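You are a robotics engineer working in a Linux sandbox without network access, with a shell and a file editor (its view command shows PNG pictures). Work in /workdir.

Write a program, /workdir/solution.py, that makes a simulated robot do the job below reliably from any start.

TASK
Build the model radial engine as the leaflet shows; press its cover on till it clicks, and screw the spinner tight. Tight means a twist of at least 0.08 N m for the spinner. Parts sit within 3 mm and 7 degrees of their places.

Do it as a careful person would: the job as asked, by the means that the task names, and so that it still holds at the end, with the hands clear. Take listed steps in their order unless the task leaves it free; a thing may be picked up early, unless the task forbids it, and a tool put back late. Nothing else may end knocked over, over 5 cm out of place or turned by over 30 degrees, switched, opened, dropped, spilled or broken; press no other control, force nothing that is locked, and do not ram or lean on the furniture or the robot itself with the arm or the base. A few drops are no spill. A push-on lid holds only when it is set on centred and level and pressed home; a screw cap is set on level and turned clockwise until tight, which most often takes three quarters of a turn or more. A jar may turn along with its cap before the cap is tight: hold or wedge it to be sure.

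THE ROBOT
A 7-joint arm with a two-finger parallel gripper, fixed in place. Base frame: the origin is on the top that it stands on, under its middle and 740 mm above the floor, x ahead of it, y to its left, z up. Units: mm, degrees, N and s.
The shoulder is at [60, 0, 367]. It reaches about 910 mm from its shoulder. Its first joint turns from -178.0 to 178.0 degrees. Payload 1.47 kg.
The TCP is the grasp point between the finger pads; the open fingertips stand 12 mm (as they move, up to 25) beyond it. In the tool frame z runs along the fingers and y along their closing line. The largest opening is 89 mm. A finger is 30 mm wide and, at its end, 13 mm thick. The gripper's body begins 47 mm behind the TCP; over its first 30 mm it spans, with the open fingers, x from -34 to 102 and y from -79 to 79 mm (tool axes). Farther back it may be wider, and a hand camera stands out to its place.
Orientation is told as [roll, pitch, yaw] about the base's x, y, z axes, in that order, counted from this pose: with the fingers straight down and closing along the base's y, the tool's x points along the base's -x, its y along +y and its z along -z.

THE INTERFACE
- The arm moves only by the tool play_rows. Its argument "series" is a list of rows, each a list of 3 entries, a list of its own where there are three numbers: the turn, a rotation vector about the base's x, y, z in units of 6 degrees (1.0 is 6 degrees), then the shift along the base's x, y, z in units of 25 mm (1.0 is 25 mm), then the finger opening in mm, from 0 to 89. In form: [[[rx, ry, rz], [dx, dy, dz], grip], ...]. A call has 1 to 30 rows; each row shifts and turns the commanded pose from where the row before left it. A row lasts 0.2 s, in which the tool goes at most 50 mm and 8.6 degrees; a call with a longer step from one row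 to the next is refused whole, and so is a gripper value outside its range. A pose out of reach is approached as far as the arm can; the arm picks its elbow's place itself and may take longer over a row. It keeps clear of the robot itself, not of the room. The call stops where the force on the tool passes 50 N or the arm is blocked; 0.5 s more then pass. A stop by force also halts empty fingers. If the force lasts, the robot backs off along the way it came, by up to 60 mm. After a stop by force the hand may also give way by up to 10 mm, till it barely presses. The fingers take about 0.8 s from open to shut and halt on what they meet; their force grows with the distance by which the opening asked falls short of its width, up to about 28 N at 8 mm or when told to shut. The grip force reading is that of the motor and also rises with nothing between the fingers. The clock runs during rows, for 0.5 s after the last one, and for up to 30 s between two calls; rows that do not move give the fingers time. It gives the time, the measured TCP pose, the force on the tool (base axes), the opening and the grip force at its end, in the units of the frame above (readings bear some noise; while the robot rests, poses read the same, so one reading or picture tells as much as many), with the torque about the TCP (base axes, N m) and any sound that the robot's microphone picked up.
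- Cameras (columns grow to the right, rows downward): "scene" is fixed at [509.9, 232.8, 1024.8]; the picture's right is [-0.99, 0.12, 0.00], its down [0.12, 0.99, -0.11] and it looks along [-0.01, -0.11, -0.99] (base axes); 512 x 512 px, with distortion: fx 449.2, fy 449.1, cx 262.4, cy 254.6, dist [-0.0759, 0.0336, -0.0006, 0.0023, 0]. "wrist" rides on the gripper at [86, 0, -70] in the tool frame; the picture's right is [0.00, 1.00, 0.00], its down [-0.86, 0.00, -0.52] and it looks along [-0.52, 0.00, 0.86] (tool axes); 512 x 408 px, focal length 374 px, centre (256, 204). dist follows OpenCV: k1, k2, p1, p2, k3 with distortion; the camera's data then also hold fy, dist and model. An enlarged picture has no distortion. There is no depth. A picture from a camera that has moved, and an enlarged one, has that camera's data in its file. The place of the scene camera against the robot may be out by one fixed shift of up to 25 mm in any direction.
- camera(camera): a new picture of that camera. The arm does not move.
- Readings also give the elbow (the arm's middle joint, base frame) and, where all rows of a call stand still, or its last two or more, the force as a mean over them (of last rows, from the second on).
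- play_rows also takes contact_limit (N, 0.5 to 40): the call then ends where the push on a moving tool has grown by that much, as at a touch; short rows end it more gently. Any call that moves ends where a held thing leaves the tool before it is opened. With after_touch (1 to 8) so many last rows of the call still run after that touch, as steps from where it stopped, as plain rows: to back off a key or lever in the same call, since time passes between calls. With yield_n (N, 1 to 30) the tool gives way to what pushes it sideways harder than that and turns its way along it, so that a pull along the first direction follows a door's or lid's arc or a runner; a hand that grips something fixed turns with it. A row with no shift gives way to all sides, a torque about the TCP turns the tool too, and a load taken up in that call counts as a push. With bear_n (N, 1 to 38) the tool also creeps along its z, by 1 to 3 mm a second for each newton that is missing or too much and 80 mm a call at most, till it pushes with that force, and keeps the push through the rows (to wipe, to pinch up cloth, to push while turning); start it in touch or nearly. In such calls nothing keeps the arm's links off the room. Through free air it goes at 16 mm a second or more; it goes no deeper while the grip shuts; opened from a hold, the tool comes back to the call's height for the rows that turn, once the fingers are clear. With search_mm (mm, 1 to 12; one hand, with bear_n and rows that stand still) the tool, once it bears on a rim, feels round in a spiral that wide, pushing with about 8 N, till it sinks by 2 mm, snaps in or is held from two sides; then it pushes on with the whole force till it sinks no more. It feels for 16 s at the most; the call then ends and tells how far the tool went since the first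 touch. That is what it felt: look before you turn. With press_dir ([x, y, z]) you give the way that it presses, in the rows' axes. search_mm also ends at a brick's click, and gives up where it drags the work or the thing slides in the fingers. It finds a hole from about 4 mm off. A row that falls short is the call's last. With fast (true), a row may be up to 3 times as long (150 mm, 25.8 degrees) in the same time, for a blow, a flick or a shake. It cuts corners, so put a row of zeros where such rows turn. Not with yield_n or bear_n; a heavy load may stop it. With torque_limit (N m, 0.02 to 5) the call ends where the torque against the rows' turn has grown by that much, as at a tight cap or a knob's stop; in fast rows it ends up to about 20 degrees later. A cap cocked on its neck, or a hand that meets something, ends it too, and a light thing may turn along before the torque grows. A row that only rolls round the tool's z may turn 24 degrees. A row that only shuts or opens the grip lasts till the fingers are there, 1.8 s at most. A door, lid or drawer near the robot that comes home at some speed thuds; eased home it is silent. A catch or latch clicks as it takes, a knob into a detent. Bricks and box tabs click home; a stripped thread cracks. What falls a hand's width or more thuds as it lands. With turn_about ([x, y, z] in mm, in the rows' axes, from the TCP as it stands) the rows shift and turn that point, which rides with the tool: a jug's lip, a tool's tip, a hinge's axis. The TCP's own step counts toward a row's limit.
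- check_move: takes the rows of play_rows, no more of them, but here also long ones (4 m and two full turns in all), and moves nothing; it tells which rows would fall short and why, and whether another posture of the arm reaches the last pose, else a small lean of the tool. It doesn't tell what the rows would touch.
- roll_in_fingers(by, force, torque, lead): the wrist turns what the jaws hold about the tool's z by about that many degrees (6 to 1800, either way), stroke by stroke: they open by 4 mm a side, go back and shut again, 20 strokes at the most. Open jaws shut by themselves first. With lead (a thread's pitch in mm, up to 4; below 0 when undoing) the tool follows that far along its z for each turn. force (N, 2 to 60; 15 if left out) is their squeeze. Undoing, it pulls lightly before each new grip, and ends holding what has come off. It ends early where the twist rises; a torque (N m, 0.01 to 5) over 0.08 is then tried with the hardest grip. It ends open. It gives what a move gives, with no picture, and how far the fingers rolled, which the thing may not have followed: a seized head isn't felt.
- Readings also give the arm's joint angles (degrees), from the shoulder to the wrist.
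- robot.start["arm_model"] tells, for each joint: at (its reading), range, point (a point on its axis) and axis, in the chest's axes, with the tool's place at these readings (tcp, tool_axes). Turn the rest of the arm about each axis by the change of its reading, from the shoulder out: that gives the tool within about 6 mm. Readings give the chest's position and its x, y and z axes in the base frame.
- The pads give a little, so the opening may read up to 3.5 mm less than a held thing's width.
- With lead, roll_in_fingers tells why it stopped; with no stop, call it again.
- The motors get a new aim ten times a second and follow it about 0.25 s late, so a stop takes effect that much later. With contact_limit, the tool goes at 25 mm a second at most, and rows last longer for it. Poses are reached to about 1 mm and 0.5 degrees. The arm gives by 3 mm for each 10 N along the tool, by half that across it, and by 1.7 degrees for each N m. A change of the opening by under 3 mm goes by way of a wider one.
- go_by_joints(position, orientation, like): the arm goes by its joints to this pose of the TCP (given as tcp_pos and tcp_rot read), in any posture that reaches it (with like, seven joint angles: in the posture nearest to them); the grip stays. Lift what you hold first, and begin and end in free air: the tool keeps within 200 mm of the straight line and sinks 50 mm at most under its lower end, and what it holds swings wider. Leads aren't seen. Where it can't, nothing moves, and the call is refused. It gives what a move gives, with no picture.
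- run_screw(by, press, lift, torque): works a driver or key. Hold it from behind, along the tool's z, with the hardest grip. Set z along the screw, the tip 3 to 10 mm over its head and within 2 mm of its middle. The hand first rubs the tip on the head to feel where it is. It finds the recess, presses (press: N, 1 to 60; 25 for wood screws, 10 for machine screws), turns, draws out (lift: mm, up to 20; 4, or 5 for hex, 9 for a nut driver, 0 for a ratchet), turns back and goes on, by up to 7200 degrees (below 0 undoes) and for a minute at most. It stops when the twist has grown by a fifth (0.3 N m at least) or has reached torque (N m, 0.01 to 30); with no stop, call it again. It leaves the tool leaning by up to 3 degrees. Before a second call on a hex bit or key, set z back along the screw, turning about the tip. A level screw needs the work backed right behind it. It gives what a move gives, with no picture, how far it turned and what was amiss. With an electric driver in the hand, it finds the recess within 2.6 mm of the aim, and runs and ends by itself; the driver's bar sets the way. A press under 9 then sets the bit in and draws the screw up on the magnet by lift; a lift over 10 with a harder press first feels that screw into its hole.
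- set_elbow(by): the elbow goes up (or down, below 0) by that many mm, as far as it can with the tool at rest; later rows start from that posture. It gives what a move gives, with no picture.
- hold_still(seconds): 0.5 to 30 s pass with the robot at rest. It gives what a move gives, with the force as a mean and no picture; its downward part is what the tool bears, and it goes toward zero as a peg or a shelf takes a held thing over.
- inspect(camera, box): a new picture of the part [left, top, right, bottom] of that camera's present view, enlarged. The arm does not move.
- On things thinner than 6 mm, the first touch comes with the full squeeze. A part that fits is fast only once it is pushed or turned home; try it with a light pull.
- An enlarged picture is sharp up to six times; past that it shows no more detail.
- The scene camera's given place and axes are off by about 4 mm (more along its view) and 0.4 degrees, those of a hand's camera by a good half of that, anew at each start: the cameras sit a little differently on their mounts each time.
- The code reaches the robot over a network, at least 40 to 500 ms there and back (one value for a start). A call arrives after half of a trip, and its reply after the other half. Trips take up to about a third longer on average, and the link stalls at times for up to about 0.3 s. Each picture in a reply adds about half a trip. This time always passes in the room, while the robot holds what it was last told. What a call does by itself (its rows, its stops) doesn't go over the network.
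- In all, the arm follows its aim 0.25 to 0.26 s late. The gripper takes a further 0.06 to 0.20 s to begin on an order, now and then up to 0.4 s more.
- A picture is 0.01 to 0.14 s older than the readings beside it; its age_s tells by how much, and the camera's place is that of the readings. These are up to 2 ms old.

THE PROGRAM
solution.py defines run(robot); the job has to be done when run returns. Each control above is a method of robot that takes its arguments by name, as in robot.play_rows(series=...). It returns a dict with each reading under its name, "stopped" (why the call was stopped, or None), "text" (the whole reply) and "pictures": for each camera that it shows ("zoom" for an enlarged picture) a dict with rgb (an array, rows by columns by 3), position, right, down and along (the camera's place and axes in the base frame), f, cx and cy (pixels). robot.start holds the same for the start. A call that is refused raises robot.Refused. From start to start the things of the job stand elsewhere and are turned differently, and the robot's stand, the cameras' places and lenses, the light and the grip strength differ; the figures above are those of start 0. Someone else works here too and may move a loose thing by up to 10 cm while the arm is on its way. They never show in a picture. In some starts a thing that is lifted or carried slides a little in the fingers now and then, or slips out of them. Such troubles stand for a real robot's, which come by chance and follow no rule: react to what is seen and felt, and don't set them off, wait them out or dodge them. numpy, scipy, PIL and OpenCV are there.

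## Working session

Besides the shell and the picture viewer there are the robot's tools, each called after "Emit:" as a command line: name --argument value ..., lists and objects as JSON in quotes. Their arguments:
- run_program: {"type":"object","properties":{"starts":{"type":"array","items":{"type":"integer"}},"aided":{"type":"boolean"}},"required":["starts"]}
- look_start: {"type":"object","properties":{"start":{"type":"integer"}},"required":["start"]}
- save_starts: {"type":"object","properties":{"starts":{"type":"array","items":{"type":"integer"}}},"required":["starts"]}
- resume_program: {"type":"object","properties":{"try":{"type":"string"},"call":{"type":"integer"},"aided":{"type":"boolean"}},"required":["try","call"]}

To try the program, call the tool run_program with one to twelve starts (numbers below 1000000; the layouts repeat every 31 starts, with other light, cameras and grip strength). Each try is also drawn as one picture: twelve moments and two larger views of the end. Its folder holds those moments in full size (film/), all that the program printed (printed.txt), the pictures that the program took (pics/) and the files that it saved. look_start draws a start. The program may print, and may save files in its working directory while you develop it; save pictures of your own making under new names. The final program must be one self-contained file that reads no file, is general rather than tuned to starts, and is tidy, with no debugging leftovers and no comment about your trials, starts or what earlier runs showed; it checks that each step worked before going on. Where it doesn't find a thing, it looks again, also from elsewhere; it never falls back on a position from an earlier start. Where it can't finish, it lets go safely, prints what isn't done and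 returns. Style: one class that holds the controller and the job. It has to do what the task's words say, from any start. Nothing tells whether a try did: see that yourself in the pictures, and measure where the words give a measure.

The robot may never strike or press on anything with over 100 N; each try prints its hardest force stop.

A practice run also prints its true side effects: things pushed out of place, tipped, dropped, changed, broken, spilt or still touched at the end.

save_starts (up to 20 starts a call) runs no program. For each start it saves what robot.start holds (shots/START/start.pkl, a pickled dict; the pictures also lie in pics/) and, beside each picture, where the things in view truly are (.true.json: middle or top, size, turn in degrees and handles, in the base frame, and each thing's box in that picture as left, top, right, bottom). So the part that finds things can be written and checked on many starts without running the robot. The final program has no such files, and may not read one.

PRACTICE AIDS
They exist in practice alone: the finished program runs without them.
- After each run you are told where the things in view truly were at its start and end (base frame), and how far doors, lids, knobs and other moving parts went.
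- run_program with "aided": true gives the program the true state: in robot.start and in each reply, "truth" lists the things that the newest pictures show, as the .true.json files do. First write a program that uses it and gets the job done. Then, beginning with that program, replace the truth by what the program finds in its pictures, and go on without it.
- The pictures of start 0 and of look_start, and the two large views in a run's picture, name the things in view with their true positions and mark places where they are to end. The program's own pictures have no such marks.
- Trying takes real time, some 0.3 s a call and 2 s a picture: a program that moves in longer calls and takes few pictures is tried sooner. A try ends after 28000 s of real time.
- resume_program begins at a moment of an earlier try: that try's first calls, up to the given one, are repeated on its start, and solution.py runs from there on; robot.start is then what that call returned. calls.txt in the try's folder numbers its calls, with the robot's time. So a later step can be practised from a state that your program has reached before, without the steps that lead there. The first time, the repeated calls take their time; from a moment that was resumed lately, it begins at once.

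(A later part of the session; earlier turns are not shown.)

```bash
cd /workdir && sed -n 270,456p src/m_job.py
```

```text
        self.loose = [other for other in self.loose if other is not item]

    def viewpoints(self, target, reach):
        """Two hand poses from which the camera sees target from well apart."""
        heights, points, bearing = widened(self.heights(), 8), self.carried_points(), heading(target - SHOULDER)
        options = []
        for way, slant, above in itertools.product(range(-150, 151, 30), (-40, -25, -10, 5, 20, 35, 48, 60), (10, -3)):
            hand = self.sighting(target, bearing + way, slant, reach, above)
            ray = unit(apply(hand, self.mount[:3, 3]) - target)
            cost = strain(hand) + (slant / 50) ** 2 + 0.2 * (above < 0) + 10 * (unfolding(hand) < FOLDED)
            if (cost < np.inf and hand_clearance(heights, hand, points) > 25
                    and clearance(heights, target + ray * np.arange(35, reach, 4)[:, None], True) > 0):
                options.append(Record(cost=cost, hand=hand, ray=ray))
        if len(options) < 2:
            raise RuntimeError("there is no clear view")

        def joint_cost(pair):
            a, b = pair
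            return a.cost + b.cost + turn_between(a.hand, b.hand) / 150 + max(30 - angle(a.ray, b.ray), 0) / 4

        pair = min(itertools.combinations(sorted(options, key=lambda option: option.cost)[:40], 2), key=joint_cost)
        return sorted((option.hand for option in pair), key=lambda hand: turn_between(self.aim, hand))

    def look_round(self, centre, radius):
        """Enlarged pictures of a place from two sides."""
        views, self.opening = [], FULL_OPENING
        for hand in self.viewpoints(centre, max(185, 3.2 * radius)):
            if self.travel(hand):
                views.append(self.close_up(centre, radius + 14, self.assembly()))
        if not views:
            raise RuntimeError("no view is in reach")
        return views

    def study(self, item):
        """Measure a loose part; false if it is not there."""
        part = item.part
        item.views = self.look_round(item.middle, part.radius)
        yaw = heading(item.pose[:3, 0]) if part.name in ("cylinder", "propeller") else None
        pose, match = likeliest(part, lying_fits(part, item.middle, item.views, self.mat, yaw, 15, 3), item.views, self.mat)
        if match < 1.3 * part.match or self.handled is part:
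            fits = [(pose, match + 0.03)] + tumbled_fits(part, item.middle, item.views, 18)
            pose, match = likeliest(part, fits, item.views, self.mat)
            match -= 0.03 * (pose is fits[0][0])
        doubts = sum(distance(item.middle, place) < 14 for place in self.doubted)
        item.studied = match > part.match * 0.85 ** min(doubts, 2) and mat_share(part.model, pose, item.views[0]) < 0.3
        if item.studied:
            item.pose = shift(Z * np.clip(sunk(part, pose, self.mat), 0, 1.5)) @ pose
            item.middle = apply(item.pose, part.middle)
        return item.studied

    def search_engine(self, part):
        """Look for a part that has come to lie on the engine, where that has changed since the last step."""
        wholes, heights = self.look_at_engine()[0], height_map([(self.mat, MAT), (self.mat, FRAME)] + self.assembly())
        changes, support = [changed(now, before) for now, before in zip(wholes, self.sights)], widened(heights, 2)
        for place in lumps(part, wholes, changes, heights):
            views = self.look_round(place, part.radius + 6)
            fits = [(pose, match, agreement(part, pose, wholes, changes, self.assembly()))
                    for pose, match in tumbled_fits(part, place, views, max(12, part.radius / 3))
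                    if clearance(support, apply(pose, part.model.points)) < 2.5 and mat_share(part.model, pose, views[0]) < 0.3]
            pose, match, agreed = max(fits, key=lambda entry: entry[1] + 0.4 * entry[2], default=(None, 0, 0))
            if match > 0.85 * part.match and agreed > 0.5:
                middle = apply(pose, part.middle)
                self.loose = [item for item in self.loose if distance(item.middle, middle) > 15]
                if not self.accept(part, pose, wholes):
                    self.loose.append(Record(part=part, pose=pose, middle=middle, views=views, studied=True))
                return

    # ---- handling

    def set_fingers(self, opening, rows=1):
        self.opening = float(np.clip(opening, 0, FULL_OPENING))
        self.play([self.aim] * rows)

    def seats(self, part):
        """Poses (with a cost) in which a part may be let go in the engine."""
        cover = next((item.pose for item in self.built if item.part.name == "cover"), np.eye(4))
        if part.name == "cylinder":
            places = [turn(Z * 360 * k / 7) @ shift(50.6, 0, SEAT_HEIGHT[part.name]) for k in range(7)]
        elif part.name == "small gear":
            places = [shift(apply(cover, level(120 * k) * PIN_CIRCLE) * (1, 1, 0) + Z * COVER_TOP) for k in range(3)]
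        else:
            places = [shift(Z * SEAT_HEIGHT[part.name]) @ turn(Z * 90 * (part.period == 180))]
        taken = [item.pose[:3, 3] for item in self.built if item.part is part]
        places = [place for place in places if all(distance(place[:3, 3], other) > 8 for other in taken)]
        drops = (0, 3, 6, 9, 11) if part.name == "large gear" else (0,)
        poses, costs = zip(*[(self.engine @ place @ shift(Z * drop) @ spin, drop / 20)
                             for place in places for spin in part.turns for drop in drops])
        return Record(poses=np.array(poses), costs=np.array(costs))

    def go_in(self, item, pick):
        """From the place where it waits, take the hand in to the part; gives the pose that it aimed at."""
        part, self.refuge, item.studied = item.part, pick.hover, False
        view = self.close_up(item.middle, part.radius + 10, self.assembly())
        match = fit(part.model, item.pose, [view], (0.6, 0.3, 0.15), (item.pose, np.diag([1, 1, 30, 3, 3, 0.3])))[1]
        if match < 0.13 and pick.grasp is not None:
            raise RuntimeError(f"the {part.name} is not where it was")
        seen = fit(part.model, item.pose, item.views + [view], (0.4, 0.2, 0.15), (item.pose, np.diag([0, 0, 0, 1, 1, 1])))[0]
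        hand = seen @ inverse(item.pose) @ pick.hand
        self.glide(line(self.aim, hand @ shift(-Z * 22), 5), contact_limit=6)
        near = hand @ shift(-Z * 6)
        stopped = self.play(line(self.aim, near, 4) + line(near, hand, 2) + [hand], contact_limit=6)
        if stopped and distance(self.hand[:3, 3], hand[:3, 3]) > 2.5:
            raise RuntimeError(f"the fingers met something at the {part.name}")
        if stopped:
            self.play([shift(Z * 0.7) @ self.hand])
        return hand

    def pick_up(self, item, pick):
        """Go in round the part, close and lift."""
        hand = self.go_in(item, pick)
        self.set_fingers(pick.width - 10, 2)
        if not -4.5 < self.reply["width"] - pick.width < 3:
            self.set_fingers(pick.opening, 2)
            raise RuntimeError(f"the fingers missed the {item.part.name}")
        slide = apply(inverse(self.hand), hand[:3, 3]) * (1, 0, 1)
        self.held, self.handled = Record(part=item.part, pose=shift(slide) @ inverse(pick.grasp), width=pick.width), item.part
        self.forget(item)
        raised = shift(Z * pick.lift) @ hand
        self.glide(line(self.aim, raised, 4) + line(raised, pick.hover, 12))
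        self.refuge = None

    def push(self, item, plan):
        """Set the shut fingers down behind a part and push it along."""
        start = self.go_in(item, plan.pick)
        self.play(line(self.aim, shift(plan.step) @ start, 4), contact_limit=4)
        moved_by = shift((self.hand - start)[:3, 3] * (1, 1, 0))
        item.pose, item.middle, self.refuge = moved_by @ item.pose, apply(moved_by, item.middle), None
        free = shift(-unit(plan.step) * 4) @ moved_by
        self.glide(line(self.aim, free @ start, 4) + line(free @ start, free @ plan.pick.hover, 8))

    def holding(self):
        return -4.5 < self.reply["width"] - self.held.width < 3

    def measure_held(self):
        """Find from a picture how the part sits in the fingers; true if it has slid."""
        held = self.held
        if not self.holding():
            raise RuntimeError(f"the {held.part.name} is not in the fingers")
        expected = self.hand @ held.pose
        view = self.close_up(apply(expected, held.part.middle), held.part.radius + 6, self.assembly())
        lever = apply(self.hand, Z * (fingertip(held.width) - 5)) - expected[:3, 3]
        to_pads = np.kron(np.eye(2), self.hand[:3, :3].T) @ np.block([[np.eye(3), np.radians(np.cross(np.eye(3), lever).T)],
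                                                                      [np.zeros((3, 3)), np.eye(3)]])
        stiff, slack, rolling = (to_pads.T @ np.diag(belief) @ to_pads for belief in
                                 ((1, 3, 100, 30, 30, 1), (0.2, 3, 0.5, 3, 0.05, 1), (0.5, 3, 10, 0.1, 3, 1)))
        trials = [(expected, FINE, stiff), (expected, (2.5, 1.5) + FINE, slack)]
        if held.part.radius > 30:
            trials += [(shift(-Z * 6) @ expected, (1.5,) + FINE, slack)]
        if held.part.period in (120, 180) and distance(expected[:2, 3], self.hand[:2, 3]) < 25:
            trials += [(expected @ turn(Z * yaw), FINE, slack) for yaw in (-12, -8, -4, 4, 8, 12)]
        if held.part.name == "cylinder" and held.width < 22:
            trials += [(expected @ turn(X * roll, Z * 10), FINE, rolling) for roll in (-14, -7, 7, 14)]
        poses = [fit(held.part.model, guess, [view], sigmas, (guess, belief))[0] for guess, sigmas, belief in trials]
        pose = max(poses, key=lambda pose: evidence(held.part.model, pose, [view]) * (1.12 if pose is poses[0] else 1))
        held.pose = inverse(self.hand) @ pose
        slide = distance(apply(pose, held.part.middle), apply(expected, held.part.middle))
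        return slide > 2.5 or angle(pose[:3, 2], expected[:3, 2]) > 5

    def refit_engine(self, views, elsewhere=None):
        """The crankcase has some play in its frame, and the mat may slide: measure where it stands now, which may also
        be near the pose elsewhere. Gives the match."""
        cover = [(item.pose, item.part.model) for item in self.built if item.part.name == "cover"]
        rigid, belief = joined([(np.eye(4), self.case)] + cover), UPRIGHT + np.diag([2, 2, 0, 0, 0, 2])
        carried = [] if self.held is None else [(self.hand @ self.held.pose, self.held.part.model)]

        def fitted(guess, *sigmas):
            covering = [(guess @ item.pose, item.part.model) for item in self.built if item.part.name != "cover"]
            return fit(rigid, guess, [screened(view, covering + carried) for view in views], *sigmas, prior=(guess, belief))

        pose, match = fitted(self.engine, FINE)
        if elsewhere is not None or (match < 0.22 and len(views) > 1):
            near = self.engine if elsewhere is None else elsewhere
            whole = joined([(np.eye(4), self.case)] + [(item.pose, item.part.rough) for item in self.built])
            poses = search(whole, [near @ turn(Z * yaw) for yaw in range(-6, 7, 2)], views, apply(near, Z * 40), 20, 1.0, 2)
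            pose, match = best_of([(pose, 1.2 * match), *map(fitted, poses)])
        self.engine, motion = pose, pose @ inverse(self.mat)
        if distance(pose[:3, 3], self.mat[:3, 3]) > 4 or turn_between(pose, self.mat) > 3:
            for item in self.loose:
                if off_mat(apply(inverse(self.mat), item.middle)) < 0:
                    item.pose, item.middle, item.studied = motion @ item.pose, apply(motion, item.middle), False
            self.mat, self.posts = pose, [motion @ post for post in self.posts]
        return match

    def shortfall(self, target):
        return (self.hand @ self.held.pose)[2, 3] - target[2, 3]

    def lower_onto(self, target, entry, slack=2.0):
```

```bash
cd /workdir && cat src/e_find.py
```

```text
# ---------------------------------------------------------------- finding loose parts
# Plans are pictures of the mat's plane with 1 mm cells; columns run along the mat's x, rows along its y.

PLAN_X, PLAN_Y = np.arange(-200.0, 330.0), np.arange(-410.0, 410.0)
PLAN = np.dstack([*np.meshgrid(PLAN_X, PLAN_Y), np.zeros((len(PLAN_Y), len(PLAN_X)))])


def off_mat(points):
    """How far points, given in the mat's frame, lie outside the mat (below 0: inside)."""
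    x, y = points[..., 0], points[..., 1]
    return np.maximum.reduce([MAT_X[0] - x, x - MAT_X[1], MAT_Y[0] - y, y - MAT_Y[1]])


def ramp(value, low, high):
    return np.clip((value - low) / (high - low), 0, 1).astype(np.float32)


def backdrop(tone, zone):
    """The slowly changing colour that most of the zone has."""
    small, zone = tone[::4, ::4], zone[::4, ::4]
    colour = plain = np.median(small[zone], axis=0) if zone.any() else np.zeros(3, np.float32)
    for _ in range(6):
        change = small - colour
        weight = (zone & (np.abs(change.mean(2)) < 0.13) & (change.std(2) < 0.035)).astype(np.float32)
        colour = ((cv2.GaussianBlur(small * weight[..., None], (0, 0), 4) + 1e-4 * plain)
                  / (cv2.GaussianBlur(weight, (0, 0), 4)[..., None] + 1e-4))
    return cv2.resize(colour.astype(np.float32), tone.shape[1::-1])


def make_plan(views, mat):
    """Maps of the plan: which view shows a cell best, and how much the cell stands out from mat and table."""
    rgb, odd = np.zeros(PLAN.shape, np.float32), np.zeros(PLAN.shape[:2], np.float32)
    source, margin, outside = np.zeros(odd.shape, int), np.zeros(odd.shape), off_mat(PLAN)
    for number, view in enumerate(views):
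        flat, inside = plane_picture(view, mat, PLAN_X, PLAN_Y)
        tone = np.log(cv2.medianBlur(flat, 5).astype(np.float32) + 20)
        strange = np.ones(odd.shape, np.float32)
        for zone, near, limit in ((outside < -3, outside < 5, 0.5), ((outside > 3) & (outside < 45), outside > -5, 0.3)):
            change = tone - backdrop(tone, zone & inside)
            strange[near] = np.minimum(strange, ramp(np.abs(change.mean(2)) + 2.5 * change.std(2), limit / 2, limit))[near]
        depth = ndimage.distance_transform_edt(np.pad(inside, 1))[1:-1, 1:-1]
        better = depth > margin
        rgb[better], odd[better], source[better], margin[better] = flat[better], strange[better], number, depth[better]
    light, window = np.log(rgb.mean(2) + 20), np.ones((7, 7))
    contrast = cv2.dilate(light, window) - cv2.erode(light, window)
    red, green, blue = np.moveaxis(cv2.blur(rgb, (3, 3)) + 5, -1, 0)
    solid = np.where(abs(outside) < 4, cv2.morphologyEx(odd, cv2.MORPH_OPEN, np.ones((4, 4))), odd)
    specks = cv2.morphologyEx(ramp(contrast, 0.12, 0.22), cv2.MORPH_CLOSE, window)
    specks = cv2.erode(specks, np.ones((9, 9))) * (outside > 7)
    solid[:, odd.mean(0) > 0.85] = specks[:, odd.mean(0) > 0.85] = 0
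    busy = cv2.morphologyEx(solid * ramp(contrast, 0.2, 0.5), cv2.MORPH_CLOSE, np.ones((3, 3)))
    return Record(source=source, odd=np.maximum(odd, ramp(contrast, 0.08, 0.16)), cues={
        "solid": np.maximum(solid, 0.8 * specks), "busy": np.maximum(busy, 0.8 * specks),
        "warm": solid * ramp(red / blue, 1.35, 1.7), "red": solid * ramp(red / green, 1.5, 2.0),
        "blue": solid * ramp(blue / green, 1.15, 1.35), "pale": solid * ramp(np.minimum(red, blue), 60, 100)})


def find_leaflet(plan, mat):
    """The leaflet's frame: under the middle of its lower edge, with x pointing the way it leans."""
    grid = np.dstack([*np.meshgrid(np.arange(-100, 101.0), np.arange(-250, 251.0)), np.zeros((501, 201))])
    marks = cv2.morphologyEx(plan.odd, cv2.MORPH_CLOSE, np.ones((11, 11))) * (PLAN_X > MAT_X[1] + 12)
    marks *= clearance(np.zeros((2000, 2000)), apply(mat, PLAN)[..., None, :]) > 0
    best = (-1.0, None)
    for yaw in range(-20, 21):
        x, y, _ = np.moveaxis(apply(turn(-Z * yaw), grid), -1, 0)
        stencil = np.where((x > 0) & (abs(y) < LEAFLET_HALF), 1.0, -1.0) * ((abs(x) < 20) & (abs(y) < LEAFLET_HALF + 25))
        score = cv2.filter2D(marks, -1, stencil.astype(np.float32), borderType=cv2.BORDER_CONSTANT) / (40 * LEAFLET_HALF)
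        score[abs(PLAN_Y) > 130] = -1
        cell = np.unravel_index(score.argmax(), score.shape)
        if score.max() > best[0]:
            best = (score.max(), mat @ shift(PLAN[cell] + (3, 0, -MAT_TOP)) @ turn(Z * yaw))
    return best[1] if best[0] > 0.4 else None


def shadow_on_plan(points, view, mat):
    """The plan's cells (column, row) at which a view shows these points."""
    eye, points = apply(inverse(mat), view.eye), apply(inverse(mat), points)
    return (eye + (points - eye) * eye[2] / (eye[2] - points[..., 2:]))[..., :2] - PLAN[0, 0, :2]


def painted(size, triangles):
    mask = np.zeros(size, np.uint8)
    for corners in np.rint(triangles * 8).astype(np.int32):
        cv2.fillConvexPoly(mask, corners, 1, shift=3)
    return mask


def mat_share(model, pose, view):
    """How much of the shape's place in the view shows the green mat instead."""
    inside = cv2.erode(painted(view.rgb.shape[:2], project(view, apply(pose, model.triangles))), np.ones((3, 3))) > 0
    return float(np.mean(greenness(view.rgb[inside]) > 0.1)) if inside.any() else 0.0


def overflow(model, pose, view):
    """How much of the band just outside the shape's place in the view is covered with edges."""
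    outside = ndimage.distance_transform_edt(1 - painted(view.rgb.shape[:2], project(view, apply(pose, model.triangles))))
    band = abs(outside * distance(pose[:3, 3], view.eye) / view.f - 2.5) < 1.5
    steps = cv2.morphologyEx(view.tone.mean(2), cv2.MORPH_GRADIENT, np.ones((3, 3)))
    return float(ramp(steps[band], 5, 12).mean()) if band.any() else 0.0


def spots(cue, part, count):
    """The places (cell, turn in degrees) where the part's top view covers most of the cue and little lies round it."""
    half = int(part.radius) + 8
    yaws = np.arange(0, 180, 300 / part.radius) if part.period in (180, 360) else [0]
    scores = []
    for yaw in yaws:
        inner = painted((2 * half + 1,) * 2, apply(turn(Z * yaw), part.rough.triangles)[..., :2] + half)
        outer = cv2.dilate(inner, np.ones((15, 15))) - cv2.dilate(inner, np.ones((7, 7)))
        scores.append(cv2.filter2D(cue, -1, inner / inner.sum() - 0.7 * outer / outer.sum(), borderType=cv2.BORDER_CONSTANT))
    score = np.max(scores, axis=0) * (off_mat(PLAN) < 90)
    found = []
    while len(found) < count and score.max() > 0.45:
        cell = np.unravel_index(score.argmax(), score.shape)
        found.append((cell, yaws[np.argmax([s[cell] for s in scores])], float(score[cell])))
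        cv2.circle(score, (int(cell[1]), int(cell[0])), int(np.clip(part.radius, 14, 24)), 0, -1)
    return found


def sunk(part, pose, mat):
    """How far the part reaches below the mat or the table (below 0: it is above them)."""
    points = apply(inverse(mat) @ pose, part.model.points)
    return float(np.max(np.minimum(-off_mat(points) * 3, 0).clip(-MAT_TOP) - points[:, 2]))


def resting_poses(part, rest, place, eye, mat, yaw=None):
    """Ways for a part that is seen at place from eye to lie on the mat, on the table or across the mat's edge."""
    local = apply(inverse(mat), place)
    outside = off_mat(local)
    outward = unit([off_mat(local + d) - off_mat(local - d) for d in (8 * X, 8 * Y)] + [0]) @ mat[:3, :3].T
    rolled = not part.period and abs(rest[2, 2]) < 0.5
    stances = [(0, MAT_TOP + height) for height in {0, part.raised} if outside < 12] + [(0, 0)] * int(outside > -8)
    if -10 < outside < part.radius + 10 and not rolled:
        stances += [(part.tilt * share, 0) for share in (0.3, 0.55, 0.8, 1)]
    step = np.clip(200 / part.radius, 2, 15)
    yaws = np.arange(0, 360 if rolled else part.period or 1, step)
    if yaw is not None:
        yaws = yaws[abs(wrap(yaws - yaw, 180)) < 2.1 * step]
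    poses = []
    for spin, (tilt, floor) in itertools.product(yaws, stances):
        pose = shift(place) @ turn(np.cross(Z, outward) * tilt) @ turn(Z * spin) @ rest @ shift(-part.middle)
        rise = floor - apply(pose, part.rough.points)[:, 2].min()
        poses.append(shift((eye - place) / (eye - place)[2] * rise) @ pose)
    return poses


def doubt_on_mat(part, pose, views, mat):
    """What speaks against a part lying in that pose."""
    return (0.01 * abs(sunk(part, pose, mat) + part.raised) + 0.4 * mat_share(part.rough, pose, views[0])
            + sum(0.7 * overflow(part.rough, pose, view) for view in views[1:2]) + 0.1 * (pose[2, 2] < 0.5 and not part.period))


def lying_fits(part, place, views, mat, yaw=None, span=9, keep=2):
    """Likely poses, with their matches, of a part that lies near place in one of its usual ways."""
    belief = np.diag([0, 0, 1, 0.1, 0.1, 0]) if len(views) == 1 else np.diag([0, 0, 0.1, 0.01, 0.01, 0])
    fits = []
    for rest in part.rests:
        guesses = resting_poses(part, rest, place, views[0].eye, mat, yaw)
        count = keep * (1 + (rest[2, 2] > 0.5 or len(views) > 1))
        poses = search(part.rough, guesses, views, apply(guesses[0], part.middle), span, part.cell, count)
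        fits += [fit(part.model, pose, views, prior=(pose, belief)) for pose in poses]
    return fits


def tumbled_fits(part, place, views, span=12):
    """Likely poses, with their matches, of a part near place that may be turned in any way."""
    step = np.clip(420 / part.radius, 7, 15)
    count = int(41253 / step ** 2)
    heights = 1 - (2 * np.arange(count) + 1) / count
    axes = [level(137.508 * k) * np.sqrt(1 - z * z) + Z * z for k, z in enumerate(heights)
            if (part.radius < 40 or abs(z) > 0.64) and (z > 0 or part.name not in REVERSIBLE)]
    guesses = [shift(place) @ turn(swing(Z, axis)) @ turn(Z * spin) @ shift(-part.middle)
               for axis in axes for spin in np.arange(0, part.period or 1, step)]
    poses = []
    for view in views:
        ray = (view.eye - place) / (view.eye - place)[2]
        poses += [shift(ray * rise) @ pose for pose in search(part.rough, guesses, [view], place, span, part.cell, 50)
                  for rise in range(-12, 13, 3)]
    fits = []
    for pose in search(part.rough, poses, views, place, 3, part.cell, 120):
        if len(fits) < 30 and all(np.abs(apply(pose - other, 15 * np.eye(3))).max() > 3.5 for other, _ in fits):
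            fits.append((pose, fit(part.model, pose, views, (2, 1.2, 0.6, 0.3, 0.15))))
    return [result for _, result in fits]


def likeliest(part, fits, views, mat):
    return max(fits, key=lambda entry: entry[1] - doubt_on_mat(part, entry[0], views, mat))


def find_parts(views, plan, mat, known, wanted, doubted):
    """Loose parts in the survey's views. known: (pose, shape) of other things; wanted: (part, count) pairs;
    doubted: places where something was taken for a part before. Small parts look alike and compete for their places."""
    free, items = np.ones(plan.odd.shape, np.float32), []

    def explain(pose, model):
        cell = np.clip(np.rint(apply(inverse(mat), pose[:3, 3]) - PLAN[0, 0]).astype(int)[1::-1], 0, np.array(free.shape) - 1)
        triangles = shadow_on_plan(apply(pose, model.triangles), views[plan.source[tuple(cell)]], mat)
        free[cv2.dilate(painted(free.shape, triangles), np.ones((7, 7))) > 0] = 0

    def candidates(part, count):
        for cell, yaw, score in spots(plan.cues[part.cue] * free, part, count + (5 if part.radius < 15 else 2)):
            view, yaw = views[plan.source[cell]], yaw + heading(mat[:3, 0]) if part.name in ("cylinder", "propeller") else None
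            pose, match = likeliest(part, lying_fits(part, apply(mat, PLAN[cell]), [view], mat, yaw), [view], mat)
            middle = apply(pose, part.middle)
            if match + score > part.match + 0.55 and mat_share(part.model, pose, view) < 0.25:
                doubt = 0.25 * (pose[2, 2] < 0.5) + 0.4 * sum(distance(middle, place) < 14 for place in doubted)
                yield Record(part=part, pose=pose, middle=middle, match=match, merit=match + score - doubt, studied=False)

    for pose, model in known:
        explain(pose, model)
    for _, group in itertools.groupby(wanted, lambda entry: entry[0].radius < 14 or entry[0].name):
        missing, chosen = {part.name: (part, count) for part, count in group}, []
        for item in sorted((item for entry in missing.values() for item in candidates(*entry)), key=lambda item: -item.merit):
            apart = all(distance(item.middle, other.middle) > min(item.part.radius + other.part.radius - 3, 20)
                        for other in chosen)
            if apart and sum(other.part is item.part for other in chosen) < missing[item.part.name][1]:
                explain(item.pose, item.part.model)
                chosen.append(item)
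        items += chosen
    return items


def changed(now, before):
    """Where a view of the engine differs from an earlier one from the same viewpoint."""
    xs, ys = ((np.arange(size) - centre) / now.f for size, centre in zip(now.rgb.shape[1::-1], now.centre))
    rays = np.dstack([*np.meshgrid(xs, ys), np.ones(now.rgb.shape[:2])]) @ now.axes
    points = now.eye + rays * (MAT_TOP + 35 - now.eye[2]) / rays[..., 2:]
    new, earlier = (np.log(cv2.GaussianBlur(view.rgb.astype(np.float32), (0, 0), 1.0) + 25) for view in (now, before))
    gaps, window = [], np.ones((3, 3))

    def beyond(image, other):
        return image - np.clip(image, cv2.erode(other, window), cv2.dilate(other, window))

    for motion in (np.eye(4), before.engine @ inverse(now.engine)):
        old = pixels(earlier, project(before, apply(motion, points)))
        old += np.median(new - old, axis=(0, 1))
        gap = beyond(new, old) - beyond(old, new)
        gaps.append(np.abs(gap.mean(2)) + 3 * gap.std(2))
    mask = cv2.morphologyEx(np.uint8(np.minimum(*gaps) > 0.25), cv2.MORPH_OPEN, window)
    return cv2.morphologyEx(mask, cv2.MORPH_CLOSE, cv2.getStructuringElement(cv2.MORPH_ELLIPSE, (11, 11)))


def lumps(part, views, changes, heights):
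    """Up to two places on or against the engine where both views show a change of about the part's size."""
    steps, side = np.arange(-100, 101, 2.5), int(part.radius * 0.8) | 1
    grid = apply(views[0].engine, np.stack(np.meshgrid(steps, steps, np.arange(1, 135, 2.5), indexing="ij"), -1))
    filled = (grid[..., 2] > height_under(heights, grid)) & (grid[..., 2] < height_under(widened(heights, 20), grid) + 30)
    for view, change in zip(views, changes):
        filled &= pixels(np.pad(change[1:-1, 1:-1], 1), project(view, grid).reshape(len(grid), -1, 2)).reshape(filled.shape) > 0
    bulk = ndimage.uniform_filter(filled.astype(np.float32), side, mode="constant") * (2.5 * side) ** 3
    found = []
    while len(found) < 2 and bulk.max() > 0.1 * ConvexHull(part.rough.points).volume:
        place = peak = grid[np.unravel_index(bulk.argmax(), bulk.shape)]
        for _ in range(4):
            near = filled & (np.linalg.norm(grid - place, axis=-1) < part.radius * 1.2 + 3)
            place = grid[near].mean(0) if near.any() else place
        bulk[np.linalg.norm(grid - peak, axis=-1) < part.radius * 1.2 + 3] = 0
        if distance(place[:2], views[0].engine[:2, 3]) < 90 and all(distance(place, other) > part.radius for other in found):
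            found.append(place)
    return found


def agreement(part, pose, views, changes, others):
    """How much of the part in that pose, as far as the others do not hide it, lies on the changes in the views."""
    points = apply(pose, part.rough.triangles.mean(1))
    points, hiding = np.vstack([points, apply(pose, part.rough.points)]), np.vstack([apply(p, m.triangles) for p, m in others])
    shown = [project(view, points[~hidden(view.eye, points, hiding, 2.0)]) for view in views]
    marks = [pixels(cv2.dilate(change, np.ones((5, 5))), uv[None]).ravel() for uv, change in zip(shown, changes)]
    return float(np.concatenate(marks).sum() / max(sum(map(len, marks)), len(points) * 0.8))
```

```bash
cd /workdir && cat src/f_grasp.py
```

```text
# ---------------------------------------------------------------- choosing grasps


def pinch(centre, yaws, width, depths, cost=0.0, offsets=(0, -5, 5, -9, 9), roll=0):
    """Ways to pinch a part at centre, along its y turned by each yaw. depths: how far the fingertips may reach past
    centre, best first; offsets: where centre may lie across the pads."""
    return [Record(frame=shift(centre) @ turn(Z * yaw) @ turn(X * roll), width=width, depths=depths, offsets=offsets, cost=cost)
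            for yaw in yaws]


def pinches_of(name):
    """The pinches of a part, leaving out those that its symmetry repeats."""
    both = (0, 180)

    def wall(outside, height, width, depths, offsets=(0,)):
        return [p for a in range(0, 180, 15)
                for p in pinch(level(a) * (outside - width / 2) + Z * height, (a - 90, a + 90), width, depths, 1.0, offsets)]

    def toothed(width):
        faces = [p for roll in (90, -90) for p in pinch(Z * 5, (0,), 10.0, (width / 2 - 2, 2), 1.0, roll=roll)]
        return pinch(Z * 5, (0,), width, (3.3, 1.8, 0.7, -0.4), offsets=(0, -5, 5, -9, 9, -12, 12)) + faces

    if name == "exhaust ring":
        return (pinch((57, 0, 6), both, 14.0, (4.3, 2.8, 1.3), 0.0, (-6, 6, -9, 9, 0)) + wall(45.85, 6, 11.3, (4.3, 2.8, 1.3))
                + wall(45.85, 7, 9.8, (4, 2.5), (-11, 11, -12.5, 12.5)))
    if name == "ignition ring":
        return (pinch(Z * 4, range(-50, 51, 10), 76.0, (2.6, 1.4, 0.4), offsets=(0, -5, 5, -9, 9, -12, 12))
                + pinch((47, 0, 6), both, 13.0, (4.3, 2.8, 1.3), 0.8, (-8, 8, -11, 11)) + wall(38, 4.5, 9.2, (2.6, 1.4))
                + wall(38, 5.5, 5.6, (3, 2), (-12, 12, -13, 13)))
    if name == "cylinder":
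        barrel = [p for yaw, cost in ((0, 0.0), (180, 0.4))
                  for p in pinch((5, 0, 10), (yaw,), 19.9, (7, 5.5, 4, 2.5), cost, (0, -3, 3, -7, 7))]
        return (barrel + pinch((16, 0, 11), both, 19.9, (5, 2.5), 2.0, (-9, 9))
                + pinch((-15.6, 0, 13), both, 21.9, (8, 5), 3.0, (0, -6, 6, -10, 10))
                + pinch((0.2, 0, 13), (90, 270), 54.4, (10, 7, 4, 1), 1.0, (0, -4, 4, -8, 8))
                + [p for y in (-6, 6) for p in pinch((0.2, y, 15), (90, 270), 54.4, (6, 3), 2.5, (-9, 9, -11.5, 11.5))]
                + [p for roll in (90, -90) for p in pinch((5, 0, 10.5), both, 21.0, (7, 4, 2), 1.5, (0, -5, 5, -9, 9), roll)])
    if name == "cover":
        return (pinch(Z * 6, range(0, 120, 15), 59.7, (2.7, 1.5, 0.3))
                + pinch((PIN_CIRCLE, 0, 17), range(0, 360, 30), 5.1, (5, 3), 2.0, (0, -9, 9)))
    if name == "housing":
        return pinch(Z * 7, (0,), 58.8, (4.5, 3, 1.5, 0))
    if name == "propeller":
        blade = [p for x in (45, 58) for p in pinch((x, 0, 5.8), both, 22.2, (4.5, 3.2), x / 20, (0,))]
        return pinch(Z * 5.5, (0, -12, 12), 23.9, (3.8, 2.3, 0.8)) + blade
    if name == "hub plate":
        return pinch(Z * 2, (0,), 25.8, (3.6, 2.4, 1.2))
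    if name == "spinner":
        return pinch(Z * 7, (0,), 25.9, (5.3, 3.8, 2.3, -1), offsets=(0, -5, 5, -9, 9, -12, 12))
    return toothed(14.1 if name == "small gear" else 18.9)


def grasps_of(name, model):
    """A part's grasps in which the fingers meet it only at the pinch: the hand's pose in the part's frame, the width
    between the pads, a cost, and whether the grasp is firm enough for building the part in."""
    found = []
    pitches = np.array([turn(Y * pitch) @ FINGERS_DOWN for pitch in range(0, 360, 10)])
    for way in pinches_of(name):
        for (rank, depth), (order, offset) in itertools.product(enumerate(way.depths), enumerate(way.offsets)):
            poses = way.frame @ pitches @ shift(-offset, 0, depth - fingertip(way.width))
            x, y, z = np.moveaxis(spread(np.linalg.inv(poses), model.points), -1, 0)
            fouling = (abs(x) < 16) & (z < fingertip(way.width) + 0.8) & (abs(abs(y) - way.width / 2 - 9.7) < 9.2)
            fouling |= (abs(x) < 30) & (z < -44)
            cost = way.cost + 0.25 * rank + 0.3 * ((order + 1) // 2)
            found += [(pose, way.width, cost, way.cost < 2) for pose in poses[~fouling.any(1)]]
    poses, widths, costs, firm = map(np.array, zip(*found))
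    return Record(poses=poses, widths=widths, costs=costs, firm=firm)


def margin_maps(heights):
    return [widened(heights, by) for by in (1, 3, 6)]


def squeeze_cost(maps, hands, width, gap, overhang=False):
    """How hemmed in the hand is, with its fingers opened by gap; infinite where it would touch something."""
    points = hand_points(round(width), round(min(width + gap, FULL_OPENING)))
    cost = np.where(clearance(maps[0], spread(hands, points[:240]), overhang) < 0.7, np.inf, 0.0)
    for heights, extra in zip(maps, (np.inf, 1.2, 0.3)):
        open_ = np.nonzero(cost < np.inf)[0]
        cost[open_] += np.where(hand_clearance(heights, hands[open_], points, overhang) < 0.7, extra, 0.0)
    return cost


def can_approach(part, pose, pick, room):
    """Gives the pick a place where the hand waits before it goes in along its fingers: clear of the robot's stand,
    also with the part. False if there is none."""
    shutting = hand_points(round(pick.width), round(pick.opening))
    points = np.vstack([shutting, apply(inverse(pick.hand) @ pose, part.rough.points)]) if pick.grasp is not None else shutting
    body = apply(pose, part.rough.points)
    on_engine = body[:, 2].min() > MAT_TOP + 9
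    lifts = (max(LIFT, 4 + np.max(height_under(room.rest[1], body) - body[:, 2])),) if on_engine else (LIFT, 6, 2)
    for back, pick.lift in itertools.product((45, 70, 95, 120, 30), lifts):
        pick.hover = shift(Z * pick.lift) @ pick.hand @ shift(-Z * back)
        way = np.array(line(pick.hand @ shift(-Z * 8), pick.hover, 10) + [shift(Z * pick.lift) @ pick.hand])
        if (room.strain(way).max() < np.inf and hand_clearance(room.all[2], pick.hover, points) > 3
                and hand_clearance(room.rest[0], way, shutting, True).min() > 0):
            return True
    return False


def picks(part, pose, room):
    """The grasps that the arm can take on a lying part, about cheapest first."""
    grasps = part.grasps
    hands = (pose @ part.turns[:, None] @ grasps.poses).reshape(-1, 4, 4)
    index = np.nonzero((hands[:, 2, 2] < -0.4) & (abs(hands[:, 2, 1]) < 0.6))[0]
    least = grasps.costs[index % len(grasps.costs)] + room.strain(hands[index])
    order = np.argsort(least)[:np.isfinite(least).sum()]
    for first in range(0, len(order), 60):
        batch, bound = index[order[first:first + 60]], least[order[first:first + 60]]
        styles, found = batch % len(grasps.costs), []
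        for width in np.unique(grasps.widths[styles]):
            same = np.nonzero(grasps.widths[styles] == width)[0]
            squeeze = np.array([squeeze_cost(room.rest, hands[batch[same]], width, gap, True) + extra
                                for gap, extra in ((11, 0), (6, 0.6), (3.5, 1.5))])
            found += [Record(style=styles[k], grasp=grasps.poses[styles[k]], hand=hands[batch[k]], width=width, least=bound[0],
                             opening=min(width + (11, 6, 3.5)[costs.argmin()], FULL_OPENING), cost=bound[k] + costs.min())
                      for k, costs in zip(same, squeeze.T) if costs.min() < np.inf]
        yield from sorted(found, key=lambda pick: pick.cost)


def best_berth(berths, costs, pick, room, bound=np.inf):
    """The best of these poses for letting go of a part that is held as in pick, if it costs less than bound."""
    hands, best = berths @ pick.grasp, (bound, None)
    least = costs + room.strain(hands) + np.where(strain(shift(Z * 70) @ hands) < np.inf, 0, np.inf)
    order = np.argsort(least)
    for first in range(0, len(order), 24):
        batch = order[first:first + 24]
        batch = batch[least[batch] < best[0]]
        if not len(batch):
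            break
        total = least[batch] + squeeze_cost(room.rest, hands[batch], pick.width, RELEASE)
        if total.min() < best[0]:
            best = (total.min(), berths[batch[total.argmin()]])
    return best if best[1] is not None else (np.inf, None)


def direct_plans(part, pose, seats, room):
    """Ways to take a lying part straight to one of its seats, the best first."""
    plans = []
    for pick in picks(part, pose, room) if pose[2, 2] > 0.3 else ():
        plans.sort(key=lambda plan: plan.cost)
        while plans and plans[0].cost <= pick.least + 0.2:
            yield plans.pop(0)
        if not part.grasps.firm[pick.style]:
            continue
        if pick.style not in room.seating:
            room.seating[pick.style] = best_berth(seats.poses, seats.costs, pick, room)
        cost, seat = room.seating[pick.style]
        if seat is not None:
            plans.append(Record(pick=pick, berth=seat, action="seat", cost=pick.cost + 2 * cost))
    yield from sorted(plans, key=lambda plan: plan.cost)


def free_spots(part, heights, mat):
    """A few well separated places on the mat with most room round them, at an easy reach."""
    cells = apply(mat, PLAN[::4, ::4])
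    room = 4 * ndimage.distance_transform_edt(height_under(heights, cells) < MAT_TOP + 1)
    reach = np.linalg.norm((cells - SHOULDER)[..., :2], axis=2)
    score = np.minimum(room - part.radius, 45) - 0.15 * np.maximum(abs(reach - 480) - 120, 0)
    score[(room < 12) | (off_mat(PLAN[::4, ::4]) > -min(part.radius, 35) - 15)] = -np.inf
    found = []
    while len(found) < 5 and score.max() > -np.inf:
        found.append(cells[np.unravel_index(score.argmax(), score.shape)])
        score[np.linalg.norm(cells - found[-1], axis=2) < 70] = -np.inf
    return found


def staging_poses(part, rest, room, mat):
    """Poses (with a cost) in which a part lies on the mat in the way of rest, clear of everything."""
    lying = shift(-apply(rest, part.middle)) @ rest
    lying = shift(-Z * apply(lying, part.model.points)[:, 2].min()) @ lying
    places = free_spots(part, room.rest[0], mat)
    poses = np.array([shift(place) @ turn(Z * yaw) @ lying for place in places for yaw in range(0, 360, 15)]).reshape(-1, 4, 4)
    free = clearance(room.rest[2], spread(poses, part.rough.points)) > -0.5
    return poses[free], np.repeat(np.arange(len(places)) * 0.15, 24)[free]


def lyings_of(part, pose, room, mat):
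    """The ways of lying on the mat that a part can be turned to from pose: (rest, its lean, poses, costs)."""
    leans, most = [(rest, angle(rest[:3, 2], Z)) for rest in part.rests], min(angle(pose[:3, 2], Z) + 40, 100)
    return [(rest, lean, *staging_poses(part, rest, room, mat)) for rest, lean in leans if lean < most]


def set_downs(part, pick, lyings, room, bound=np.inf):
    """Ways to set a held part down in the open. It may be let go tilted as long as it falls the right way."""
    axis = pick.grasp[:3, 1]
    for rest, lean, poses, costs in lyings:
        if abs((rest[:3, :3] @ axis)[2]) > 0.15 or not len(poses):
            continue
        for tilt in np.arange(-3, 4) / 3 * (part.topple if lean < 1 or part.period else 10):
            tilted = turn(axis * tilt, part.middle)
            if (rest @ tilted @ pick.grasp)[2, 2] < -0.4:
                rise = apply(rest, part.model.points)[:, 2].min() - apply(rest @ tilted, part.model.points)[:, 2].min()
                extra = pick.cost + 3 + lean / 15 + (tilt / 20) ** 2 + max(rise - 12, 0)
                cost, berth = best_berth(shift(Z * rise) @ poses @ tilted, costs + extra, pick, room, bound)
                if berth is not None:
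                    bound, settled = min(bound, cost + 0.5), shift(-Z * rise) @ berth @ inverse(tilted)
                    yield Record(pick=pick, berth=berth, action="stage", cost=cost, settled=settled)


def staging_plans(part, pose, seats, room, mat):
    """Ways to move a part into the open and nearer to upright, rated with the grasp that can follow."""
    lyings, plans, tried, bound = lyings_of(part, pose, room, mat), [], set(), np.inf
    for pick in picks(part, pose, room):
        if pick.least + 3 > bound:
            break
        if pick.style not in tried and can_approach(part, pose, pick, room):
            tried.add(pick.style)
            plans += set_downs(part, pick, lyings, room, bound)
            bound = min([plan.cost + (0.5 if len(tried) > 8 else 3) for plan in plans] + [np.inf])
    plans = sorted(plans, key=lambda plan: plan.cost)
    for rank, plan in enumerate(plans):
        sequel = next(direct_plans(part, plan.settled, seats, room), None) if rank < 6 else None
        plan.cost += 6 if sequel is None else min(sequel.cost, 6)
    return plans


def plans_for(part, pose, seats, room, mat):
    """Ways to handle a lying part, the best first: straight to a seat, or by way of a better place on the mat."""
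    direct = (plan for plan in direct_plans(part, pose, seats, room) if can_approach(part, pose, plan.pick, room))
    plan = next(direct, None)
    while plan is not None and plan.cost < 4:
        yield plan
        plan = next(direct, None)
    late = [plan] + list(itertools.islice(direct, 8)) if plan is not None else []
    yield from sorted(late + staging_plans(part, pose, seats, room, mat), key=lambda entry: entry.cost)


def skewed_plans(part, pose, seats, room, mat):
    """Ways to take a part askew, so that it turns as the fingers close, and to set it down in the open."""
    for skew in (12, -12, 24, -24, 36, -36):
        for plan in staging_plans(part, turn(Z * skew, apply(pose, part.middle)) @ pose, seats, room, mat):
            pick = plan.pick
            x, y, z = apply(inverse(pick.hand) @ pose, part.model.points).T
            pick.opening = 5 + 2 * np.max(abs(y[(abs(x) < 17) & (z < fingertip(pick.width))]), initial=pick.width / 2)
            squeeze = squeeze_cost(room.rest, pick.hand[None], pick.width, pick.opening - pick.width, True)
            if pick.opening < FULL_OPENING and squeeze < np.inf:
                yield plan


def pushes(part, pose, room, mat):
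    """Level moves that would bring a part to where it can be taken, the best first."""
    points, middle = apply(pose, part.rough.points), apply(pose, part.middle)
    climbs = off_mat(apply(inverse(mat), points)).min() < -2
    sliding = np.maximum(points, (-np.inf, -np.inf, MAT_TOP * climbs))
    moves = []
    for length, way in itertools.product((30, 55, 80), range(0, 360, 30)):
        step = level(way) * length
        if (clearance(room.rest[1], sliding + np.linspace(step / 5, step, 12)[:, None], True).min() > -1.5
                and off_mat(apply(inverse(mat), middle + step)) < max(off_mat(apply(inverse(mat), middle)) + 3, -12)):
            pick = next(picks(part, shift(step + Z * 3 * climbs) @ pose, room), None)
            moves += [(pick.cost + length / 40, step)] if pick is not None else []
    return [step for _, step in sorted(moves, key=lambda move: move[0])]


def push_plans(part, pose, seats, room, mat):
    """Ways to push a part, with the fingers set down behind it, to where it can be taken. A push beside its middle
    turns it as well."""
    middle, alone = apply(pose, part.middle), widened(height_map([(pose, part.model)]), 1)
    steps, backs = pushes(part, pose, room, mat)[:5] + [X * 55], np.arange(part.radius + 50, -8, -1.5)
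    for (opening, aside), step in itertools.product(((0, 0), (30, 0), (0, 0.4), (0, -0.4), (0, 0.8), (0, -0.8)), steps):
        fingers, beside = hand_points(opening, opening), middle + np.cross(Z, unit(step)) * aside * part.radius
        hands = np.array([shift(*beside[:2], height) @ turn(Z * (heading(step) + way)) @ turn(Y * lean) @ FINGERS_DOWN
                          @ shift(15 * np.sign(lean), 0, -fingertip(opening))
                          for height in (2.5, MAT_TOP + 2) for way in (0, 20, -20, 180, 160, 200)
                          for lean in range(-60, 61, 5)])
        efforts = room.strain(shift(step / 2) @ hands)
        for hand in hands[np.argsort(efforts)[:np.isfinite(efforts).sum()]]:
            passing = apply(hand, fingers[:400]) - backs[:, None, None] * unit(step)
            gaps = np.min(passing[..., 2] - height_under(alone, passing), axis=1)
            touch = np.argmax(gaps < 0.5)
            pick = Record(hand=shift(-backs[touch - 1] * unit(step)) @ hand, width=opening, opening=opening, grasp=None)
            if touch < 1 or gaps[touch:touch + 7].min() > -3.5 or hand_clearance(room.rest[1], pick.hand, fingers, True) < 1:
                continue
            way = np.array(line(pick.hand, shift(step) @ pick.hand, 8))
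            if (room.strain(way).max() < np.inf and hand_clearance(room.rest[1], way, fingers, True).min() > 1
                    and can_approach(part, pose, pick, Record(all=room.all, rest=room.all, strain=room.strain))):
                yield Record(pick=pick, action="push", step=step)
                break
```

```bash
cd /workdir && sed -n 255,272p src/m_job.py; cat ed.py; cat mk.sh; cat mkd.py; cat main1.py; cat main10.py; cat an.py
```

```text
        for item in self.loose:
            if (sum(other.part is item.part for other in found) < due.count(item.part.name)
                    and all(distance(item.middle, other.middle) > 15 for other in found)):
                item.studied = False
                found.append(item)
        self.loose = found

    def follow_mat(self, views):
        """If views from high up show that the mat has been moved, find the engine in its new place."""
        frame = find_mat(views)
        yaw = wrap(heading(frame[:3, 0]) - heading(self.mat[:3, 0]), 180)
        if distance(frame[:3, 3], self.mat[:3, 3]) > 12 or abs(yaw) > 4.5:
            self.refit_engine(views, shift(frame[:3, 3] - self.mat[:3, 3]) @ self.mat @ turn(Z * yaw))

    def forget(self, item):
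        self.loose = [other for other in self.loose if other is not item]

    def viewpoints(self, target, reach):
def sub(p,a,b):
    p='/workdir/'+p; s=open(p).read(); assert s.count(a)==1,(p,s.count(a),a); open(p,'w').write(s.replace(a,b))
def cut(p,a,z,b):
    p='/workdir/'+p; s=open(p).read(); i=s.index(a); k=s.index(z,i) if z else len(s); open(p,'w').write(s[:i]+b+s[k:])
#!/bin/bash
python3 - "$@" <<'P'
import sys,glob
parts=[open(f).read().strip('\n') for f in sorted(glob.glob('/workdir/src/[a-y]_*.py'))+sys.argv[1:]]
out=''
for p in parts:
    out+=('' if not out else '\n\n' if p.startswith('    ') else '\n\n\n')+p
open('/workdir/solution.py','w').write(out+'\n')
P
python3 -c "compile(open('/workdir/solution.py').read(),'s','exec')"; wc -l /workdir/solution.py
"""mkd.py main_file [state.pkl]: debug build"""
import sys,base64,subprocess
st=base64.b64encode(open(sys.argv[2],'rb').read()).decode() if len(sys.argv)>2 else ''
open('/tmp/head.py','w').write(f"STATE={st!r}\nTRACED='find_engine survey study pick_up measure_held refit_engine lower_onto let_go stage build_in press_cover screw_spinner check_seat fetch recover push put_down set_posture search_engine measure_case roll_call follow_mat'.split()\nSAVED=('fetch','search_engine')\n")
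subprocess.run(['/workdir/mk.sh','/tmp/head.py',sys.argv[1],'/workdir/dbg.py'])
def main(j):
    if not STATE: j.find_engine(); j.survey()
    while j.due():
        j.roll_call(); j.fetch(j.due()[0])
def main(j):
    j.find_engine(); j.survey()
    rng=np.random.default_rng(int(abs(j.engine[0,3])*1000)%1000)
    def jolt():
        M=shift(level(rng.uniform(0,360))*rng.uniform(55,100))@turn(Z*rng.uniform(-6,6),j.engine[:3,3])
        log('NOTE JOLT',(M@j.engine-j.engine)[:3,3],rotvec_between(np.eye(4),M))
        for i in j.loose:
            if off_mat(apply(inverse(j.mat),i.middle))<0: i.pose,i.middle,i.studied=M@i.pose,apply(M,i.middle),False
        j.engine,j.mat,j.posts=M@j.engine,M@j.mat,[M@p for p in j.posts]
        for v in j.sights: v.eye,v.axes,v.engine=apply(M,v.eye),v.axes@M[:3,:3].T,M@v.engine
        return M
    done=set()
    build_in,check_seat=j.build_in,j.check_seat
    def b(berth):
        n=len(j.built)
        if n in (0,4,14) and n not in done: done.add(n); berth=jolt()@berth
        return build_in(berth)
    def c(part,seat):
        n=len(j.built)
        if n in (2,9,15) and n not in done: done.add(n); jolt()
        return check_seat(part,seat)
    EngineBuilder.build_in=lambda s,berth:b(berth); EngineBuilder.check_seat=lambda s,p,q:c(p,q)
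    while j.due():
        j.roll_call()
        if len(j.built) in (6,12,17): jolt()
        j.fetch(j.due()[0])
"""an.py RUNPREFIX [-v]: anomalies of a batch"""
import sys,glob,re,numpy as np
num=lambda s:[float(x) for x in re.findall(r'-?\d+\.?\d*',s)]
for r in sorted(glob.glob(f'/workdir/runs/{sys.argv[1]}*')):
    try: L=open(r+'/log.txt').read().split('\n')
    except Exception: continue
    out=[]; cur=''; fmax=(0,''); stages=0; post=0
    for l in L:
        m=re.match(r'\[ *(\d+) +([\d.]+)\] *(.*)',l)
        if not m: continue
        c,t,x=m.groups(); x=re.sub(' +',' ',x)
        if x.startswith('> fetch'): cur=x[8:]
        if x.startswith('> stage'): stages+=1
        if x.startswith('> set_posture'): post+=1
        if x.startswith('!!') and not x.startswith(('!! fetch',)): out.append(f'{c} {cur}: '+x[3:].replace('RuntimeError','').replace('; the commanded pose is now the measured one','')[:110])
        if x.startswith('> put_down') or x.startswith('> push') or x.startswith('NOTE'): out.append(f'{c} {cur}: {x[:100]}')
        if x.startswith('< lower_onto'):
            v=num(x)[0]
            if v>(4.5 if cur in('cover','spinner') else 1.6) or v<-2: out.append(f'{c} {cur}: short {v:.1f}')
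        if x.startswith('SEAT'):
            v=num(x)
            if max(abs(v[0]),abs(v[1]))>1.2 or abs(v[2])>1.9 or v[4]>3.5 or max(v[5:])<0.22 or (abs(v[3])>4 and cur in('cylinder','exhaust ring','ignition ring','cover','propeller')): out.append(f'{c} {cur}: {x}')
        if x.startswith('locate'):
            mm=float(re.search(r' m ([\d.]+)',x).group(1))
            if mm<(0.25 if 'cyl' in x else 0.33): out.append(f'{c} {x[:100]}')
        if x.startswith('fit refit') :
            v=num(x)
            if max(abs(v[1]),abs(v[2]))>1.3 or v[-1]<0.17: out.append(f'{c} {cur}: {x}')
        if 'heard' in x and 'snap' not in x: out.append(f'{c} {cur}: '+x[x.index('heard'):][:80])
        f=re.search(r' F (\[.*?\])',x)
        if f and cur!='cover':
            v=np.linalg.norm(num(f.group(1))); fmax=max(fmax,(round(v,1),c+' '+cur))
    print(r.split('/')[-1],'stages',stages,'postures',post,'Fmax',float(fmax[0]),fmax[1])
    for o in out[:int(sys.argv[2]) if len(sys.argv)>2 else 8]: print('    ',o)
```

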